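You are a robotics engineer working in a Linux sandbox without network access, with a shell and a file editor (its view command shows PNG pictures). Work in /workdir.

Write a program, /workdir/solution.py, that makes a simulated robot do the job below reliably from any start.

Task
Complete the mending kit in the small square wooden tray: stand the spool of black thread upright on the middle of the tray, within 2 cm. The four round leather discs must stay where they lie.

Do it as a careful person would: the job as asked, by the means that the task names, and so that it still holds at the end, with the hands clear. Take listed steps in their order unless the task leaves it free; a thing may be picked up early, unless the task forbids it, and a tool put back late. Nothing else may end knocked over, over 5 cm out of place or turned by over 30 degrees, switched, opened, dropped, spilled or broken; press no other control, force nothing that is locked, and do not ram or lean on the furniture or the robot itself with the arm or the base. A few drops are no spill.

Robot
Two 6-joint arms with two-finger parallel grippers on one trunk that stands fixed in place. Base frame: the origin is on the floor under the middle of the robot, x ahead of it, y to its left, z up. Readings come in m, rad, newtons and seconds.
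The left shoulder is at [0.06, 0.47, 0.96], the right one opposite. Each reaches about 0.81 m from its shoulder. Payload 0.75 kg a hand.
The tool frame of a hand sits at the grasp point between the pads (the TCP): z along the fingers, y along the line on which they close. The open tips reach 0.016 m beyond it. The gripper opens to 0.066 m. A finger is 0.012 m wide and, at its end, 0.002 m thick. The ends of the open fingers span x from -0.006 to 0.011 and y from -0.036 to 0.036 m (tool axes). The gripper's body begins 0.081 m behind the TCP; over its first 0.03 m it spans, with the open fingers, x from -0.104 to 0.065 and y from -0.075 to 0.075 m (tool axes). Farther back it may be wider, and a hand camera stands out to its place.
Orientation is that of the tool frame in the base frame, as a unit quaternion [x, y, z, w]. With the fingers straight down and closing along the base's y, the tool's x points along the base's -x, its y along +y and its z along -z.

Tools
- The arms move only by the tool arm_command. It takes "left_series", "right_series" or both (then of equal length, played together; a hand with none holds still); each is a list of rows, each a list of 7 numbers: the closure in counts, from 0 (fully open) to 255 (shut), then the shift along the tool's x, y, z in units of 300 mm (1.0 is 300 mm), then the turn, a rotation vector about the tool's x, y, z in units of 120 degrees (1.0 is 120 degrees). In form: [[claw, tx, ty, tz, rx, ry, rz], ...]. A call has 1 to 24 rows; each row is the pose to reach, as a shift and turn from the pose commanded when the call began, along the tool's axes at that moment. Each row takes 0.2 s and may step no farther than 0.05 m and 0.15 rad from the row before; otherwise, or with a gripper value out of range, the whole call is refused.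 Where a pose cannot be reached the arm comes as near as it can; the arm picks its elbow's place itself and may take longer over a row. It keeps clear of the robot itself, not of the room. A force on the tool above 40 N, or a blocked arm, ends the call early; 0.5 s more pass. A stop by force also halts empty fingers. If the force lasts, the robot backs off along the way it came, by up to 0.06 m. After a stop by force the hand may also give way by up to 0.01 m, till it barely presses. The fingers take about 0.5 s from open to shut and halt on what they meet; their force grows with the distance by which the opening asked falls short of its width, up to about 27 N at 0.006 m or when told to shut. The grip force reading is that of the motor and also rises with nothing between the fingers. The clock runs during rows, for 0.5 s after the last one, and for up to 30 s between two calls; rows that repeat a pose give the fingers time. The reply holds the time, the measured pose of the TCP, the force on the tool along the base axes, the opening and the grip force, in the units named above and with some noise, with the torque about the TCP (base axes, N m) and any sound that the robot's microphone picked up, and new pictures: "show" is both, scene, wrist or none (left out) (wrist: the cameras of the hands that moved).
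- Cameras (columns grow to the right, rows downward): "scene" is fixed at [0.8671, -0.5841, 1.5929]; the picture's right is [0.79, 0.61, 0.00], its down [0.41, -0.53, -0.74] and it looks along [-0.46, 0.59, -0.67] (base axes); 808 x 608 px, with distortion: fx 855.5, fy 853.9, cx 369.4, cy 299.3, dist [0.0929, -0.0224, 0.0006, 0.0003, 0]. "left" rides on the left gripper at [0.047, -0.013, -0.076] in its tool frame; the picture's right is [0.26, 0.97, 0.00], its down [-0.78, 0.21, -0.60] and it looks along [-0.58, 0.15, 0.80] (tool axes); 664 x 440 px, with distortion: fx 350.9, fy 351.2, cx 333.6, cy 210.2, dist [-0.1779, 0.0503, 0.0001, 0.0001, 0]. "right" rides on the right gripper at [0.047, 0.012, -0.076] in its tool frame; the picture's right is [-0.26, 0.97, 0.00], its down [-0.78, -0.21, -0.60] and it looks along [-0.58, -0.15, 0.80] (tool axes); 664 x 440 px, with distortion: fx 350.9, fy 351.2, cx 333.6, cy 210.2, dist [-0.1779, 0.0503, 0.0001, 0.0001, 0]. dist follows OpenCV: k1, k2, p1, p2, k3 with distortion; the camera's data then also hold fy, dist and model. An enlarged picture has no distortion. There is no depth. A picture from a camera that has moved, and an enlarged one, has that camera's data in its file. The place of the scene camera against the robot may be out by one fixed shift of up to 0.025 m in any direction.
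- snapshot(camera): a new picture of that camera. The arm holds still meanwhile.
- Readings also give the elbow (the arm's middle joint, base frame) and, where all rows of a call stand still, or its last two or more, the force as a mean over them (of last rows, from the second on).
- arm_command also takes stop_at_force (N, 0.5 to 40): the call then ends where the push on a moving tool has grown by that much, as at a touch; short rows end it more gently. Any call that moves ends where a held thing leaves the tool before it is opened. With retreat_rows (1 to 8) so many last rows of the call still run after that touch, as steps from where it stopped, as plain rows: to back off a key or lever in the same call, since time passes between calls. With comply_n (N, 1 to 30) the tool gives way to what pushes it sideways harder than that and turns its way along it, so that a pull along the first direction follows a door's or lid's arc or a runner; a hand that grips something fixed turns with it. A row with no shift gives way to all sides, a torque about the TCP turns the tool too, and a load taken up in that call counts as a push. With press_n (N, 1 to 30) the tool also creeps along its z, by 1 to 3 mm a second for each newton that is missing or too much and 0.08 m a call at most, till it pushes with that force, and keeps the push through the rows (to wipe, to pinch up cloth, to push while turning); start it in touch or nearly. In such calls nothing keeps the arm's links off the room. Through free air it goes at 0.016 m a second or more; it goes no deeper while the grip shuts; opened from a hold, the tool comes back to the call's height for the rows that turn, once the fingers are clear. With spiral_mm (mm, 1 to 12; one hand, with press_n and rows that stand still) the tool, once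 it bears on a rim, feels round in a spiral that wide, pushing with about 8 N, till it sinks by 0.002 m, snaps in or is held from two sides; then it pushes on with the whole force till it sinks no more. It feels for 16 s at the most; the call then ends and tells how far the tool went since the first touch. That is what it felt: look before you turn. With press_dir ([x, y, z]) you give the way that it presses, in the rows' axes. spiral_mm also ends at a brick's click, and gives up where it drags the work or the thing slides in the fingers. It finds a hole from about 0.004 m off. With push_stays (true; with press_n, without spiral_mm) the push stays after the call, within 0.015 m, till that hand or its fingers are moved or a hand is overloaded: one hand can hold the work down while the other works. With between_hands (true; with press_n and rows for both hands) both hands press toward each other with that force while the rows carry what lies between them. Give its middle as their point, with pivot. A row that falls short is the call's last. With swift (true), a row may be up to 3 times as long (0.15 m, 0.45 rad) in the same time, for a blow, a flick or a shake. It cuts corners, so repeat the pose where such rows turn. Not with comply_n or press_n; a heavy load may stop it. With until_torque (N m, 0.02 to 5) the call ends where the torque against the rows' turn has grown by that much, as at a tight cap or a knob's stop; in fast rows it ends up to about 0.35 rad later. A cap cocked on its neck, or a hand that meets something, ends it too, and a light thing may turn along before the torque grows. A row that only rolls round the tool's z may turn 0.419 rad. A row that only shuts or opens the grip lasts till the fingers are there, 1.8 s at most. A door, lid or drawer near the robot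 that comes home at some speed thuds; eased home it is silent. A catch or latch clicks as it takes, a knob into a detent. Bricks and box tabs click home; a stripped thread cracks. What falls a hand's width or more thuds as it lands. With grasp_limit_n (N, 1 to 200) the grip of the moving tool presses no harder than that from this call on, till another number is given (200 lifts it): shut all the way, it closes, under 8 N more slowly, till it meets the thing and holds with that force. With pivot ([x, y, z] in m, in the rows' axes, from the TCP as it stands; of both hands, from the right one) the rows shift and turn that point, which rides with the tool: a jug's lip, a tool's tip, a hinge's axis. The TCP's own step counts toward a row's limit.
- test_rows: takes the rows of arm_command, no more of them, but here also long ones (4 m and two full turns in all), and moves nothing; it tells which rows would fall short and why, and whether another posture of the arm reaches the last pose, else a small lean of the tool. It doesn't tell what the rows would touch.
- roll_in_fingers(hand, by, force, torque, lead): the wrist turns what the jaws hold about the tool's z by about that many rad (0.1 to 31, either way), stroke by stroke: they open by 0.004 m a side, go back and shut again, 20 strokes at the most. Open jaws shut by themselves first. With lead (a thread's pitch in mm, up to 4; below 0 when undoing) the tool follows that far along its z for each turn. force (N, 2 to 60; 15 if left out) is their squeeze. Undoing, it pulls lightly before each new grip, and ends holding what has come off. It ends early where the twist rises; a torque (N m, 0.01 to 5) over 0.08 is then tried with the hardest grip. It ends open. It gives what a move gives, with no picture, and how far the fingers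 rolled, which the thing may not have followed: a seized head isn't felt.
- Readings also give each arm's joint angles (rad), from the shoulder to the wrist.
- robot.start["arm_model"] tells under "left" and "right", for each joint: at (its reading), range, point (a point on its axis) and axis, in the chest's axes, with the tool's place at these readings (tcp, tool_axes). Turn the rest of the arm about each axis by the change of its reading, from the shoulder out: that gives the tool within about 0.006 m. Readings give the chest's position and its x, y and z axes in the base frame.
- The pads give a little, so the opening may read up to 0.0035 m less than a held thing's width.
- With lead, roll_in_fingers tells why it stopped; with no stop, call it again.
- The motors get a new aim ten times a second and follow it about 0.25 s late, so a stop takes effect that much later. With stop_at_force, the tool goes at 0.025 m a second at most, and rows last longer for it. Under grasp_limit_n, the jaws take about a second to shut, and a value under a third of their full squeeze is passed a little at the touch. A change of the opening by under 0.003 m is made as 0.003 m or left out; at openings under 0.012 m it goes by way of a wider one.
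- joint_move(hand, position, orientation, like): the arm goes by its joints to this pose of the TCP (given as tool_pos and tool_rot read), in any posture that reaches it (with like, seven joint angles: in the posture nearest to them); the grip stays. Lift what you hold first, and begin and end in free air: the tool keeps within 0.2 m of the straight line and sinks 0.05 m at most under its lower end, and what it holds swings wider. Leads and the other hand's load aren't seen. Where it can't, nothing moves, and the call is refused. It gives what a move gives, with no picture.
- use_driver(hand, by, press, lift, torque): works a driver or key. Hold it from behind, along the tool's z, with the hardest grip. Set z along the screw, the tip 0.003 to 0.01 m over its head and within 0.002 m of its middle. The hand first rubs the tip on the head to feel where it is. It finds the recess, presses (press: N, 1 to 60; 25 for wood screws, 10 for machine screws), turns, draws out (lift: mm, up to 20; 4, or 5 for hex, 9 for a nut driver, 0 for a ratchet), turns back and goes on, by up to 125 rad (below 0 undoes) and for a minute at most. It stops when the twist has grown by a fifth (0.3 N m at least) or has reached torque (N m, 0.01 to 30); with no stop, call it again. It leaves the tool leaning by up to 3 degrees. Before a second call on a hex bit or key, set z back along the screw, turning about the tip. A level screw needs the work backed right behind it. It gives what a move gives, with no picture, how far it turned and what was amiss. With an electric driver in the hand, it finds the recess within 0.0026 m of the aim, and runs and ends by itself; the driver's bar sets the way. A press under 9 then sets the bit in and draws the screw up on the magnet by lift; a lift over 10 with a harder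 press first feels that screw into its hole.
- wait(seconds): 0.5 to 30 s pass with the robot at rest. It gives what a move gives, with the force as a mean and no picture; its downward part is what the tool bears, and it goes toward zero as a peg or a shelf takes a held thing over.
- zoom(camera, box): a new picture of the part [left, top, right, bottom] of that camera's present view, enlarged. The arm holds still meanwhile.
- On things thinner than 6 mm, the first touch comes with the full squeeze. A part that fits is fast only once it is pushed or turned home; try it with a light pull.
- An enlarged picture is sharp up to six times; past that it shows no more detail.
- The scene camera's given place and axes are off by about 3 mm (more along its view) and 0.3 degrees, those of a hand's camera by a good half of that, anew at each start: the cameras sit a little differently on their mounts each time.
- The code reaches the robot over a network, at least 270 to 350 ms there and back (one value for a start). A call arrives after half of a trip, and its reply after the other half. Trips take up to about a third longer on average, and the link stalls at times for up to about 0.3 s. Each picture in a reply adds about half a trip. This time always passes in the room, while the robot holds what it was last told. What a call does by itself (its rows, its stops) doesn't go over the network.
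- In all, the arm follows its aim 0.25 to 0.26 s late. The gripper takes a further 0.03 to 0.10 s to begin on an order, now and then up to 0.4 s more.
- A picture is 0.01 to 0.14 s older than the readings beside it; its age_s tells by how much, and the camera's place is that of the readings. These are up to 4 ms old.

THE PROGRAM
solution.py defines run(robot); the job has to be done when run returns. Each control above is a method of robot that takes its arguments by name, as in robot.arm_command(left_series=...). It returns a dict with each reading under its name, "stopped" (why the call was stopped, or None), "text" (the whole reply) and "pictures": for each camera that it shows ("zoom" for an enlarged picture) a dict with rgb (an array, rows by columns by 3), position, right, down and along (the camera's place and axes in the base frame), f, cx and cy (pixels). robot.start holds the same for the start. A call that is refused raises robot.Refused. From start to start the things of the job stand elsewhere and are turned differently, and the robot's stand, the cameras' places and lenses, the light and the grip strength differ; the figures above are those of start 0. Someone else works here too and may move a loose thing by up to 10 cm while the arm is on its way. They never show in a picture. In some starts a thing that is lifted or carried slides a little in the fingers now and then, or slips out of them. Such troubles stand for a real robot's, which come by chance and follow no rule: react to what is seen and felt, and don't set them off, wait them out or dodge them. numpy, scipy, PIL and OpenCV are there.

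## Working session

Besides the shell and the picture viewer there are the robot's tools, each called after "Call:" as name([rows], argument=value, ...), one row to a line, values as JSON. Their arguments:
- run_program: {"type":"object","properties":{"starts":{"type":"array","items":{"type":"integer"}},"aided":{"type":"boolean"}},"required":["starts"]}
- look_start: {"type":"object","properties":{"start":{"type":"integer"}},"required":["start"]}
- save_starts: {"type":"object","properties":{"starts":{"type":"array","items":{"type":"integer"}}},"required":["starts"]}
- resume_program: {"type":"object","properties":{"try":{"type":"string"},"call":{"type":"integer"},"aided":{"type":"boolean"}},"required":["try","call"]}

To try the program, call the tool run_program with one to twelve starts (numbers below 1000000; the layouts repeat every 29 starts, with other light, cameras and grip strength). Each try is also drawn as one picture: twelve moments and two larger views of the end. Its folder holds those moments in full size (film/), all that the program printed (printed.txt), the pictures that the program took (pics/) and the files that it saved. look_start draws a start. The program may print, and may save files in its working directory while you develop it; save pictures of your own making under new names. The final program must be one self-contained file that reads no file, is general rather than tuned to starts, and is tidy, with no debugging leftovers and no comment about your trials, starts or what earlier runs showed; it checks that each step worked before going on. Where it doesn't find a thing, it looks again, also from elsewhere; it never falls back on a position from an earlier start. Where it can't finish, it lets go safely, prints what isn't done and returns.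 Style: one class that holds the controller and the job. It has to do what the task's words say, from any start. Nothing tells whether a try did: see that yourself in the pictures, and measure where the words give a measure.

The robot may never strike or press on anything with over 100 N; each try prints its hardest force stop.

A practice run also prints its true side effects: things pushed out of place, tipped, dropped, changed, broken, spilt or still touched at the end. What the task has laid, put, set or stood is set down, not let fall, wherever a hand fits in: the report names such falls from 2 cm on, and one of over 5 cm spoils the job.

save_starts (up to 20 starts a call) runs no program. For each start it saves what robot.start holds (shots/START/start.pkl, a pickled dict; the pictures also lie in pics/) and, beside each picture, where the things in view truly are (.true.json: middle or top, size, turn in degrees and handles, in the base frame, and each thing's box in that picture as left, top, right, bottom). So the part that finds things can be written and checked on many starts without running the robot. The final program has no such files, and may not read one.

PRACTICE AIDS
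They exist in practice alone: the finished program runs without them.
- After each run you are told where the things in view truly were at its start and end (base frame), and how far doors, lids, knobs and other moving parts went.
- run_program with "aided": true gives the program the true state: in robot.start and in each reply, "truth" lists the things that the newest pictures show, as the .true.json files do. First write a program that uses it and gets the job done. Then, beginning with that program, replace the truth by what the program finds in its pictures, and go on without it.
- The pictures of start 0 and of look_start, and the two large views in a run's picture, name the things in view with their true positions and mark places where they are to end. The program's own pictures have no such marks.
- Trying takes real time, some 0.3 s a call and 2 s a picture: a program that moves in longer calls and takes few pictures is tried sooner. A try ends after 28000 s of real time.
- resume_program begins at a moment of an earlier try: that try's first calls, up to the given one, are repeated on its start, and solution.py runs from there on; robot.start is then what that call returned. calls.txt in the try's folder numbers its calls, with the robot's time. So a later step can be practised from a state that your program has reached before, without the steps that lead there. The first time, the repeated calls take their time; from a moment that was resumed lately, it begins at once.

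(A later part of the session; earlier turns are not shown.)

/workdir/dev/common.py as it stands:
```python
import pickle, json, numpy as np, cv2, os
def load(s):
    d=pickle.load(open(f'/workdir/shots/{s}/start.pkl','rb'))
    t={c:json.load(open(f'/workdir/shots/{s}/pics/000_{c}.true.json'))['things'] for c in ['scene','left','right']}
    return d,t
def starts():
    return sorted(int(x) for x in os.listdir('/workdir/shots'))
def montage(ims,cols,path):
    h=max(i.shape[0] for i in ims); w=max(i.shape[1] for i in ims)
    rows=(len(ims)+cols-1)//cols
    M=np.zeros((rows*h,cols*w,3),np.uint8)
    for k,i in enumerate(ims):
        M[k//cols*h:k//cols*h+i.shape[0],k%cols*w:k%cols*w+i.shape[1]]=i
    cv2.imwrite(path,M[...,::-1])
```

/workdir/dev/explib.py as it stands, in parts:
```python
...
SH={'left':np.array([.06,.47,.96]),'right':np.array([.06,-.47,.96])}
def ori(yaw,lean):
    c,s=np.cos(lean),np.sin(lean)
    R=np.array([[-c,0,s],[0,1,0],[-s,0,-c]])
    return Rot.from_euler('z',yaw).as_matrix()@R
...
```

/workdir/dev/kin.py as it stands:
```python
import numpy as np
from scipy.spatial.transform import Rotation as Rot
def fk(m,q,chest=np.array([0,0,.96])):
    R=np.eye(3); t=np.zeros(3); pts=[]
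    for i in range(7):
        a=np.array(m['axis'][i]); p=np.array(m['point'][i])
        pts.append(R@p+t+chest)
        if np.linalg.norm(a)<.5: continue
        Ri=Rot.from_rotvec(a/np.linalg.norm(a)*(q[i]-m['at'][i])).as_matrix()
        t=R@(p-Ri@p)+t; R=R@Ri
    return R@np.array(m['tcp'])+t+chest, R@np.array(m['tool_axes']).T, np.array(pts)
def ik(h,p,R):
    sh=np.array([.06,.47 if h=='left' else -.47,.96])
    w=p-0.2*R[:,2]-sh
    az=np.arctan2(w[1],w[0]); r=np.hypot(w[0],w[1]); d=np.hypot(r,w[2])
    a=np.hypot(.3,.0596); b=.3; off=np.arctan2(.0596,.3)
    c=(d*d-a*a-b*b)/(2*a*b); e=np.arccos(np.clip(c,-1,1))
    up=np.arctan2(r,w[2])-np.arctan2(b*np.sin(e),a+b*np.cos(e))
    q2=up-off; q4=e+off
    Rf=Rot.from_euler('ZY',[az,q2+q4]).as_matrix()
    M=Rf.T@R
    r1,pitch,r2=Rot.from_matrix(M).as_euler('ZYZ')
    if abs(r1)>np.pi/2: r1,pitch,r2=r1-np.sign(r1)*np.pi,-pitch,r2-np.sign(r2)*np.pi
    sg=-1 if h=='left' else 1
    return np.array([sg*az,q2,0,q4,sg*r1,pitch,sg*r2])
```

View /workdir/dev/m.png

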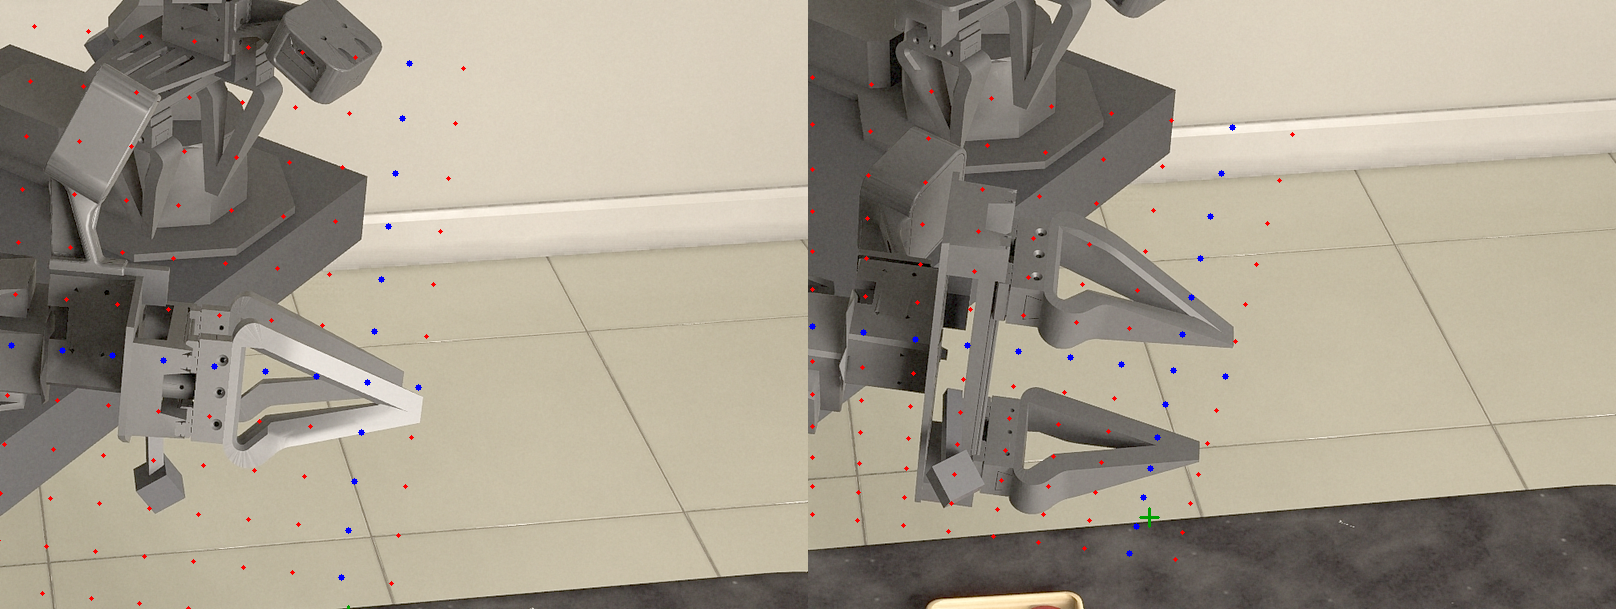

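```bash
cd /workdir/dev; python3 -c "
from common import *
L=pickle.load(open('../runs/006_start0/log.pkl','rb'))
ims=[];
for t,r in L:
  if t in('claw0','claw120','claw170','claw255') and len(ims)<4:
    c=r['pictures']['right']; im=(255*(c['rgb']/255)**.5).astype(np.uint8); print(r['right_grip_width'])
    im=cv2.resize(im,None,fx=1.25,fy=1.25)
    for x in range(0,664,50):
        cv2.putText(im,str(x),(int(x*1.25),10),0,.35,(255,255,0))
        for y in range(0,440,50): cv2.circle(im,(int(x*1.25),int(y*1.25)),1,(0,255,0),-1); cv2.putText(im,str(y),(0,int(y*1.25)),0,.35,(255,255,0))
    ims.append(im)
montage(ims,2,'m.png')
"
```

```text
0.066
0.035
0.0221
0.0
```

View /workdir/dev/m.png

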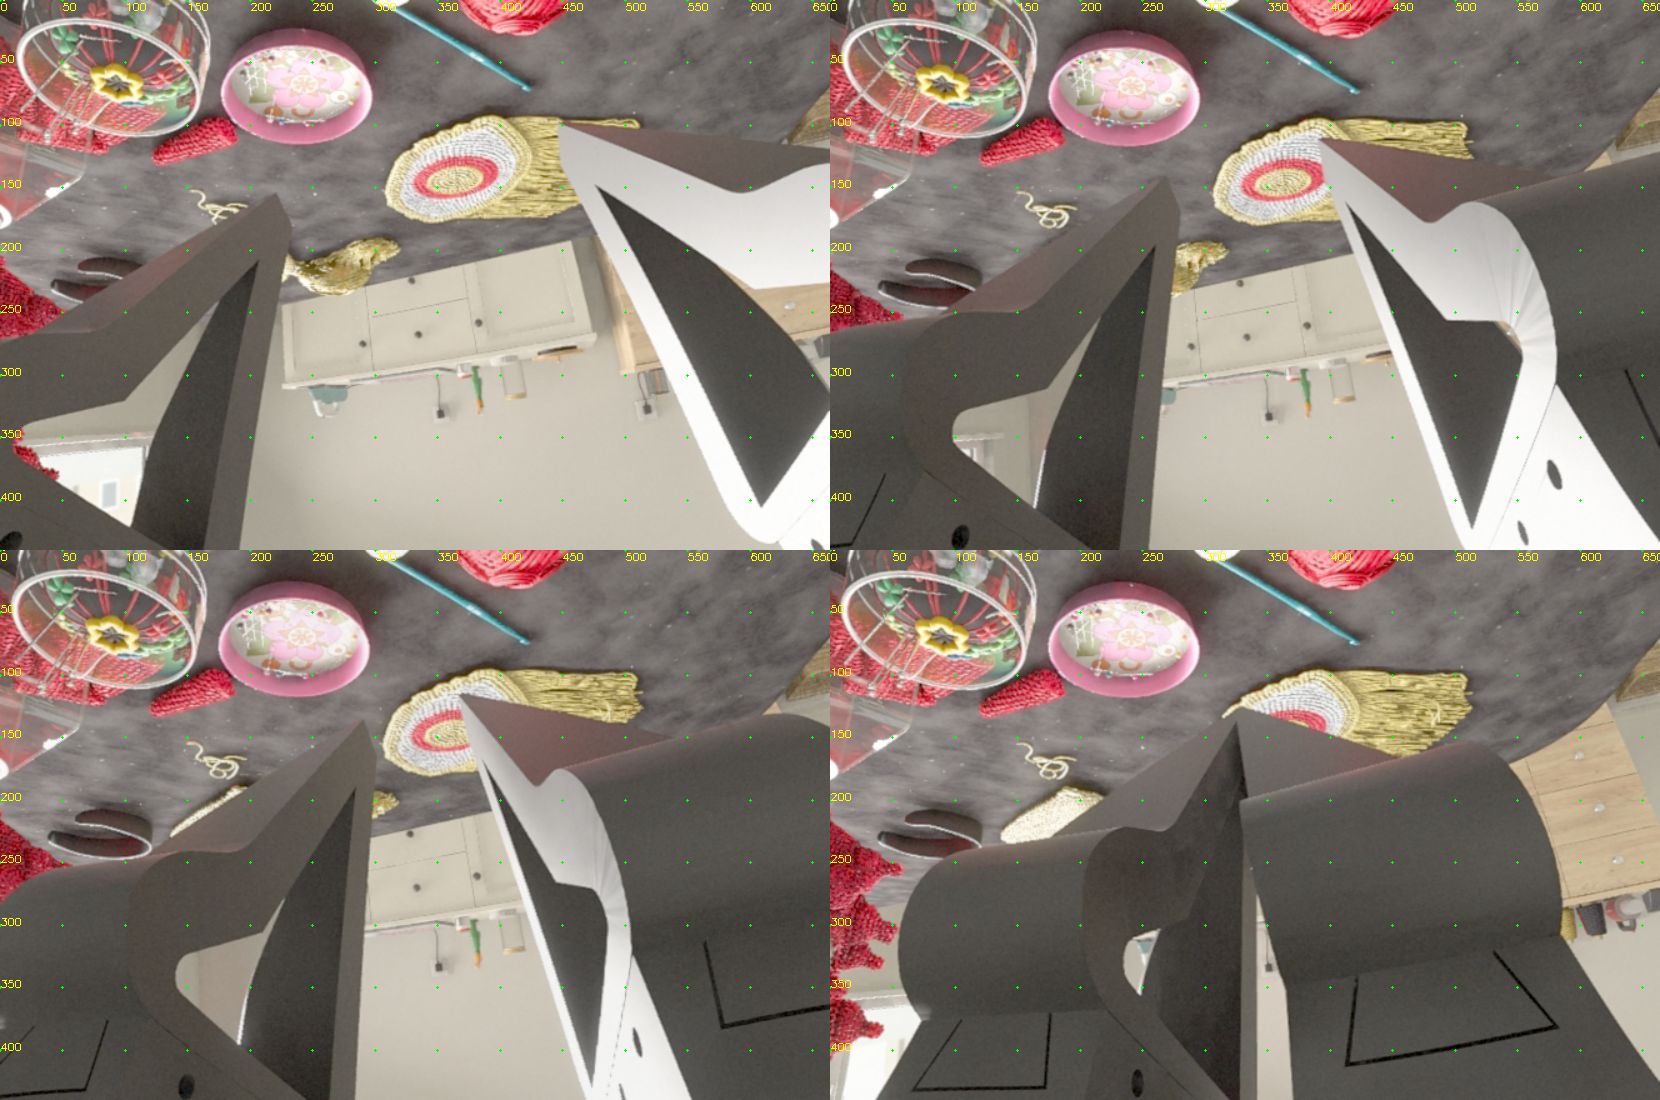

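```bash
cd /workdir/dev; python3 -c "
from common import *
from scipy.spatial.transform import Rotation as Rot
np.set_printoptions(precision=1,suppress=True)
L=pickle.load(open('../runs/006_start0/log.pkl','rb'))
r=[r for t,r in L if t=='claw0'][0]; c=r['pictures']['right']
R=Rot.from_quat(r['right_tool_rot']).as_matrix(); o=R.T@(c['position']-r['right_tool_pos']); A=R.T@np.array([c['right'],c['down'],c['along']]).T
K=np.array([[c['f'],0,c['cx']],[0,c['fy'],c['cy']],[0,0,1]])
def ray(u,v):
    n=cv2.undistortPointsIter(np.array([[[u/1.25,v/1.25]]],float),K,c['dist'],None,None,(3,50,1e-9)).ravel(); return A@[n[0],n[1],1]
def hit(u,v,y):
    d=ray(u,v); return (o+d*(y-o[1])/d[1])*1000
def tri(obs,sg):
    M=np.zeros((3,3));b=np.zeros(3)
    for u,v,w in obs:
        d=ray(u,v); d/=np.linalg.norm(d); P=np.eye(3)-np.outer(d,d); M+=P; b+=P@(o-[0,sg*w/2,0])
    return np.linalg.solve(M,b)*1000
print('tipA',tri([(276,193,.066),(1167-830,176,.035),(363,718-550,.0221),(1237-830,718-550,0)],-1))
print('tipB',tri([(292,228,.066),(1181-830,212,.035),(377,755-550,.0221)],-1))
print('tipA+',tri([(560,123,.066),(1320-830,138,.035),(461,694-550,.0221),(1237-830,710-550,0)],1))
print('knee',tri([(100,333,.066),(1035-830,305,.035),(245,848-550,.0221),(1165-830,830-550,0)],-1))
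print('knee+',tri([(745,193,.066),(1432-830,223,.035),(540,785-550,.0221)],1))
for n,u,v,y in [('tipA',276,193,-.033),('tipB',292,228,-.033),('knee',100,333,-.033),('back',240,548,-.033),('hole',258,260,-.033),('tipA',560,123,.033),('tipB',560,162,.033),('back',735,520,.033),('bump',560,768-550,.011),('bump',600,810-550,.011),('bump',630,930-550,.011),('bump',130,900-550,-.011),('bump',160,858-550,-.011)]: print(n,hit(u,v,y))
print('outer bump', hit(1240-830,800-550,0), 'x~',)
for y in [.015,.018,.02,.022]: print(y,hit(1475-830,743-550,y),hit(930-830,862-550,-y))
"
```

```text
tipA [ 8.4  0.3 18.2]
tipB [ 0.9  2.  14. ]
tipA+ [11.1  1.4 12.5]
knee [ 21.2  -2.7 -39.8]
knee+ [ 20.4   7.6 -38.7]
tipA [  8.7 -33.   18.5]
tipB [ -1.4 -33.   17.9]
knee [ 22.6 -33.  -42.4]
back [-16.7 -33.  -52.4]
hole [  4.2 -33.   -3.3]
tipA [12.8 33.   8.2]
tipB [ 2.6 33.  11.6]
back [ -4.7  33.  -60. ]
bump [ 52.1  11.  -83.5]
bump [ 51.3  11.  -80.9]
bump [ 52.5  11.  -79.4]
bump [ 31.8 -11.  -57.5]
bump [ 31.5 -11.  -53.1]
outer bump [  3.8  -0.  -11.3] x~
0.015 [ 43.5  15.  -70.6] [ 33.1 -15.  -54.2]
0.018 [ 39.3  18.  -64. ] [ 31.7 -18.  -51.9]
0.02 [ 36.4  20.  -59.6] [ 30.7 -20.  -50.4]
0.022 [ 33.6  22.  -55.2] [ 29.7 -22.  -48.9]
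```

```bash
cd /workdir/dev; cat > clut.py <<'E'
from common import *
REF={'wool needle':[.533,.088],'banded yarn skein':[.507,-.075],'yarn skein':[.574,.005],'stem glass':[.65,-.15],'pincushion':[.65,-.15],'part-used yarn skein':[.536,-.152],'yarn tangle':[.6,-.122],'yarn end':[.445,-.18],'clear lid':[.659,-.266]}
def layout(s):
    T=[]
    for k in starts():
        if k%29==s%29:
            d,t=load(k); T+=t['scene']+t['left']+t['right']
    P={x['name']:x['centre'][:2] for x in T if 'centre' in x}
    n=[k for k in P if k in REF]
    sp=np.array(P['thread spool']); tr=np.array([x.get('top',x.get('centre')) for x in T if x['name']=='wooden tray'][0][:2])
    if len(n)<2: return None,None,sp,tr,P
    A=np.array([REF[k] for k in n]);B=np.array([P[k] for k in n])
    a=(A-A.mean(0))@[1,1j]; b=(B-B.mean(0))@[1,1j]; ang=np.angle((b*a.conj()).sum())
    ang=np.radians(np.round(np.degrees(ang)/45)*45)
    R=np.array([[np.cos(ang),-np.sin(ang)],[np.sin(ang),np.cos(ang)]])
    return R,B.mean(0)-R@A.mean(0),sp,tr,P
if __name__=='__main__':
  for s in range(29):
    R,t,sp,tr,P=layout(s)
    if R is None: print(s,None,list(P)); continue
    print(s,round(np.degrees(np.arctan2(R[1,0],R[0,0]))),(R@[.65,-.15]+t).round(3),'spool in ref',(R.T@(sp-t)).round(3),'tray',(R.T@(tr-t)).round(3))
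E
python3 clut.py
```

```text
0 0 [ 0.65 -0.15] spool in ref [ 0.605 -0.057] tray [0.422 0.036]
1 90 [0.751 0.19 ] spool in ref [ 0.612 -0.045] tray [ 0.294 -0.069]
2 0 [ 0.756 -0.114] spool in ref [0.528 0.046] tray [ 0.35  -0.103]
3 90 [0.751 0.19 ] spool in ref [ 0.606 -0.057] tray [ 0.315 -0.046]
4 0 [ 0.72 -0.22] spool in ref [ 0.61  -0.045] tray [ 0.396 -0.024]
5 -45 [ 0.653 -0.216] spool in ref [ 0.604 -0.081] tray [ 0.323 -0.069]
6 90 [0.751 0.19 ] spool in ref [ 0.613 -0.039] tray [ 0.311 -0.061]
7 0 [ 0.756 -0.044] spool in ref [0.471 0.006] tray [ 0.313 -0.122]
8 0 [ 0.686 -0.185] spool in ref [ 0.604 -0.077] tray [0.384 0.021]
9 -45 [ 0.654 -0.216] spool in ref [ 0.595 -0.205] tray [ 0.318 -0.08 ]
10 0 [ 0.721 -0.22 ] spool in ref [ 0.606 -0.044] tray [0.412 0.038]
11 0 [ 0.686 -0.185] spool in ref [ 0.607 -0.082] tray [0.442 0.076]
12 -45 [ 0.654 -0.216] spool in ref [ 0.61  -0.083] tray [ 0.371 -0.14 ]
13 90 [0.751 0.19 ] spool in ref [ 0.608 -0.044] tray [ 0.371 -0.037]
14 0 [ 0.685 -0.185] spool in ref [ 0.618 -0.088] tray [0.397 0.012]
15 -45 [ 0.654 -0.216] spool in ref [ 0.597 -0.067] tray [ 0.31  -0.074]
16 0 [ 0.685 -0.185] spool in ref [ 0.606 -0.057] tray [0.406 0.037]
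17 0 [ 0.756 -0.044] spool in ref [0.508 0.023] tray [ 0.305 -0.101]
18 90 [0.751 0.19 ] spool in ref [ 0.606 -0.057] tray [ 0.289 -0.083]
19 -45 [ 0.654 -0.216] spool in ref [ 0.609 -0.078] tray [ 0.363 -0.086]
20 0 [ 0.686 -0.185] spool in ref [ 0.593 -0.072] tray [0.458 0.055]
21 0 [ 0.721 -0.22 ] spool in ref [ 0.609 -0.074] tray [0.438 0.054]
22 -45 [ 0.653 -0.216] spool in ref [ 0.599 -0.203] tray [ 0.347 -0.095]
23 -45 [ 0.654 -0.316] spool in ref [ 0.593 -0.064] tray [ 0.312 -0.052]
24 90 [0.751 0.191] spool in ref [ 0.605 -0.057] tray [ 0.309 -0.083]
25 0 [ 0.721 -0.15 ] spool in ref [ 0.582 -0.195] tray [0.398 0.026]
26 0 [ 0.721 -0.22 ] spool in ref [ 0.605 -0.057] tray [0.405 0.027]
27 -45 [ 0.654 -0.216] spool in ref [ 0.589 -0.064] tray [ 0.306 -0.059]
28 0 [ 0.721 -0.22 ] spool in ref [ 0.604 -0.046] tray [ 0.381 -0.021]
```

```bash
cd /workdir/dev; cat > clear.py <<'E'
from clut import *
from kin import *
from explib import ori,SH
def hand_points(w):
    P=[]
    for sg in(-1,1):
        for z in np.linspace(.016,-.08,17):
            lo=np.interp(-z,[-.016,.058,.08],[-.001,-.023,-.025]); hi=np.interp(-z,[-.016,.04,.055,.08],[.011,.022,.033,.03]); t=np.interp(-z,[-.016,.045],[.003,.022])
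            for x in np.linspace(lo,hi,4):
                for u in(0,t): P.append([x,sg*(w/2+u),z])
    for x in np.linspace(-.035,.034,5):
        for y in np.linspace(-.075,.075,16):
            for z in(-.081,-.105): P.append([x,y,z])
    for x in(.037,.05,.065):
        for y in(-.025,-.012,0,.012,.025):
            for z in(-.072,-.082,-.095): P.append([x if x<.06 or z==-.082 else .058,y,z])
    return np.array(P)
def seg(P,a,b):
    a=np.array(a);b=np.array(b); t=np.clip((P-a)@(b-a)/((b-a)@(b-a)),0,1); return np.linalg.norm(P-a-t[:,None]*(b-a),axis=1)
def dist(P):
    r=np.hypot(P[:,0]-.65,P[:,1]+.15)
    g=np.hypot(np.maximum(r-.031,0),np.maximum(P[:,2]-.84,0))
    pins=np.min([seg(P,[.638,-.15,.828],[.61,-.15,.856]),seg(P,[.642,-.158,.83],[.63,-.172,.86]),seg(P,[.65,-.16,.83],[.651,-.171,.863])],0)
    sk=np.min([seg(P,[.47,-.064,.775],[.548,-.087,.775])-.026,seg(P,[.538,-.008,.772],[.602,.013,.772])-.024,seg(P,[.51,-.15,.77],[.565,-.155,.77])-.022],0)
    return g,pins,sk
if __name__=='__main__':
  for s in range(29):
    R,t,sp,tr,_=layout(s)
    h=min(SH,key=lambda h:np.linalg.norm(sp-SH[h][:2])); d=sp-SH[h][:2]; az=np.arctan2(d[1],d[0])
    res=[]
    for dy in range(-60,61,10):
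        for lean in range(10,61,2):
            O=ori(az+np.radians(dy),np.radians(lean)); p=np.r_[sp,.796]-O@[.004,0,.003]
            if np.linalg.norm(p-.2*O[:,2]-SH[h])>.598: continue
            P=hand_points(.044)@O.T+p; P[:,:2]=(P[:,:2]-t)@R
            g,pi,sk=[v.min()*1000 for v in dist(P)]
            res.append((min(g,pi,sk*1.5),dy,lean,round(g),round(pi),round(sk))); break
    print(s,h,'radial',[r[2:] for r in res if r[1]==0],'best',max(res)[1:])
E
python3 clear.py
```

```text
0 right radial [(28, 26, 9, 19)] best (-30, 32, 36, 35, 18)
1 left radial [(22, 51, 82, 13)] best (50, 38, 71, 103, 23)
2 left radial [(30, 181, 193, 11)] best (-30, 36, 187, 212, 21)
3 left radial [(26, 42, 72, 20)] best (0, 26, 42, 72, 20)
4 right radial [(38, 30, 19, 10)] best (0, 38, 30, 19, 10)
5 right radial [(32, 0, 1, 5)] best (-40, 44, 12, 18, 11)
6 left radial [(20, 55, 87, 9)] best (50, 34, 76, 107, 22)
7 left radial [(12, 190, 185, 20)] best (-20, 12, 185, 189, 25)
8 right radial [(26, 14, 18, 20)] best (-30, 32, 26, 31, 22)
9 right radial [(10, 26, 27, 17)] best (0, 10, 26, 27, 17)
10 right radial [(36, 32, 21, 8)] best (0, 36, 32, 21, 8)
11 right radial [(26, 8, 17, 20)] best (-40, 36, 24, 33, 20)
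12 right radial [(30, 0, 1, 9)] best (-40, 44, 6, 14, 13)
13 left radial [(22, 52, 83, 11)] best (40, 30, 70, 107, 22)
14 right radial [(28, 0, 7, 24)] best (-40, 40, 12, 26, 18)
15 right radial [(34, 0, 4, 4)] best (-40, 52, 27, 18, 8)
16 right radial [(30, 28, 10, 19)] best (-20, 32, 34, 30, 18)
17 left radial [(18, 175, 170, 13)] best (-10, 18, 181, 183, 17)
18 left radial [(26, 42, 73, 20)] best (0, 26, 42, 73, 20)
19 right radial [(32, 0, 3, 9)] best (-40, 46, 11, 16, 13)
20 right radial [(24, 23, 19, 16)] best (-20, 26, 29, 30, 19)
21 right radial [(32, 14, 15, 23)] best (-30, 40, 28, 38, 18)
22 right radial [(10, 23, 24, 16)] best (0, 10, 23, 24, 16)
23 right radial [(22, 11, 15, 8)] best (-50, 36, 36, 32, 16)
24 left radial [(26, 42, 72, 20)] best (0, 26, 42, 72, 20)
25 right radial [(18, 41, 38, 0)] best (-60, 44, 21, 19, 11)
26 right radial [(34, 30, 15, 19)] best (-20, 36, 37, 35, 17)
27 right radial [(34, 6, 5, 3)] best (-40, 52, 35, 23, 8)
28 right radial [(36, 33, 21, 9)] best (0, 36, 33, 21, 9)
```

```bash
cd /workdir/dev; python3 -c "
from clear import *
for s in [12,15,25]:
    R,t,sp,tr,_=layout(s); h='right'; d=sp-SH[h][:2]; az=np.arctan2(d[1],d[0])
    for dy in range(-60,41,10):
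        for lean in range(10,61,2):
            O=ori(az+np.radians(dy),np.radians(lean)); p=np.r_[sp,.796]-O@[.004,0,.003]
            if np.linalg.norm(p-.2*O[:,2]-SH[h])>.598: continue
            H=hand_points(.036); P=H@O.T+p; P[:,:2]=(P[:,:2]-t)@R
            D=dist(P); print(s,dy,lean,[(round(v.min()*1000),(H[v.argmin()]*1000).round().tolist()) for v in D], ik(h,p,O).round(2)[3:]); break
"
```

```text
12 -40 44 [(10, [-17.0, -38.0, -38.0]), (17, [-18.0, -55.0, -81.0]), (13, [19.0, 34.0, -26.0])] [ 0.55 -0.71  0.93  1.15]
12 -30 36 [(6, [-4.0, -40.0, -44.0]), (7, [-1.0, -75.0, -81.0]), (13, [18.0, 32.0, -20.0])] [ 0.53 -0.44  0.92  0.8 ]
12 -20 34 [(2, [10.0, -40.0, -44.0]), (3, [12.0, -40.0, -74.0]), (12, [17.0, 30.0, -14.0])] [ 0.61 -0.31  0.84  0.55]
12 -10 32 [(0, [22.0, -38.0, -38.0]), (3, [17.0, -75.0, -81.0]), (12, [16.0, 28.0, -8.0])] [ 0.61 -0.15  0.84  0.27]
12 0 30 [(0, [20.0, -36.0, -32.0]), (2, [34.0, -65.0, -81.0]), (12, [15.0, 27.0, -2.0])] [ 0.53 -0.    0.9   0.  ]
12 10 32 [(0, [22.0, -38.0, -38.0]), (2, [31.0, -18.0, -74.0]), (13, [13.0, 25.0, 4.0])] [ 0.61  0.15  0.84 -0.27]
12 20 34 [(0, [25.0, -40.0, -44.0]), (2, [37.0, -12.0, -72.0]), (14, [12.0, 23.0, 10.0])] [ 0.61  0.31  0.84 -0.55]
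12 30 36 [(0, [25.0, -18.0, -44.0]), (3, [50.0, -12.0, -72.0]), (15, [7.0, 21.0, 16.0])] [ 0.53  0.44  0.92 -0.8 ]
12 40 44 [(0, [25.0, -18.0, -44.0]), (2, [37.0, 0.0, -82.0]), (15, [3.0, 21.0, 16.0])] [ 0.55  0.71  0.93 -1.15]
15 -40 52 [(31, [-19.0, -40.0, -44.0]), (18, [-18.0, -75.0, -81.0]), (7, [20.0, 18.0, -32.0])] [ 0.54 -0.9   0.88  1.3 ]
15 -30 42 [(21, [17.0, -75.0, -81.0]), (7, [-1.0, -65.0, -81.0]), (11, [18.0, 18.0, -20.0])] [ 0.55 -0.57  0.83  0.91]
15 -20 38 [(11, [34.0, -75.0, -81.0]), (4, [17.0, -55.0, -81.0]), (10, [17.0, 30.0, -14.0])] [ 0.58 -0.36  0.79  0.6 ]
15 -10 36 [(6, [34.0, -75.0, -81.0]), (2, [34.0, -75.0, -81.0]), (7, [17.0, 30.0, -14.0])] [ 0.6  -0.18  0.76  0.3 ]
15 0 34 [(2, [31.0, -40.0, -68.0]), (4, [34.0, -45.0, -81.0]), (6, [16.0, 28.0, -8.0])] [ 0.53  0.    0.82 -0.  ]
15 10 36 [(0, [33.0, -40.0, -56.0]), (5, [37.0, -25.0, -95.0]), (5, [15.0, 27.0, -2.0])] [ 0.6   0.18  0.76 -0.3 ]
15 20 38 [(0, [33.0, -40.0, -56.0]), (3, [37.0, -12.0, -95.0]), (5, [15.0, 27.0, -2.0])] [ 0.58  0.36  0.79 -0.6 ]
15 30 42 [(0, [32.0, -40.0, -62.0]), (3, [58.0, -25.0, -95.0]), (5, [13.0, 25.0, 4.0])] [ 0.55  0.57  0.83 -0.91]
15 40 52 [(0, [32.0, -18.0, -62.0]), (2, [34.0, 5.0, -105.0]), (6, [12.0, 23.0, 10.0])] [ 0.54  0.9   0.88 -1.3 ]
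25 -60 44 [(24, [-10.0, 30.0, -14.0]), (21, [-21.0, 40.0, -50.0]), (12, [16.0, 18.0, -8.0])] [ 0.54 -0.78  1.2   1.48]
25 -50 30 [(24, [-15.0, 36.0, -32.0]), (17, [-21.0, 40.0, -50.0]), (11, [13.0, 25.0, 4.0])] [ 0.57 -0.48  1.15  1.14]
25 -40 24 [(25, [-15.0, 36.0, -32.0]), (18, [-21.0, 40.0, -50.0]), (8, [12.0, 23.0, 10.0])] [ 0.56 -0.32  1.14  0.88]
25 -30 22 [(30, [-12.0, 32.0, -20.0]), (22, [-21.0, 40.0, -50.0]), (6, [12.0, 23.0, 10.0])] [ 0.61 -0.24  1.09  0.66]
25 -20 20 [(34, [-6.0, 27.0, -2.0]), (27, [-21.0, 40.0, -50.0]), (4, [11.0, 21.0, 16.0])] [ 0.61 -0.15  1.09  0.43]
25 -10 18 [(37, [-1.0, 21.0, 16.0]), (32, [-21.0, 40.0, -50.0]), (3, [11.0, 21.0, 16.0])] [ 0.55 -0.06  1.14  0.21]
25 0 18 [(41, [-1.0, 18.0, 16.0]), (39, [-21.0, 40.0, -50.0]), (4, [11.0, 21.0, 16.0])] [ 0.57 -0.    1.12  0.  ]
25 10 18 [(43, [-1.0, -18.0, 16.0]), (42, [-21.0, 18.0, -50.0]), (4, [3.0, 21.0, 16.0])] [ 0.55  0.06  1.14 -0.21]
25 20 20 [(40, [-1.0, -18.0, 16.0]), (45, [-21.0, -18.0, -50.0]), (4, [-1.0, 21.0, 16.0])] [ 0.61  0.15  1.09 -0.43]
25 30 22 [(36, [-1.0, -21.0, 16.0]), (44, [-21.0, -18.0, -50.0]), (4, [-1.0, 21.0, 16.0])] [ 0.61  0.24  1.09 -0.66]
25 40 24 [(32, [-1.0, -21.0, 16.0]), (41, [-21.0, -40.0, -50.0]), (6, [-1.0, 21.0, 16.0])] [ 0.56  0.32  1.14 -0.88]
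```

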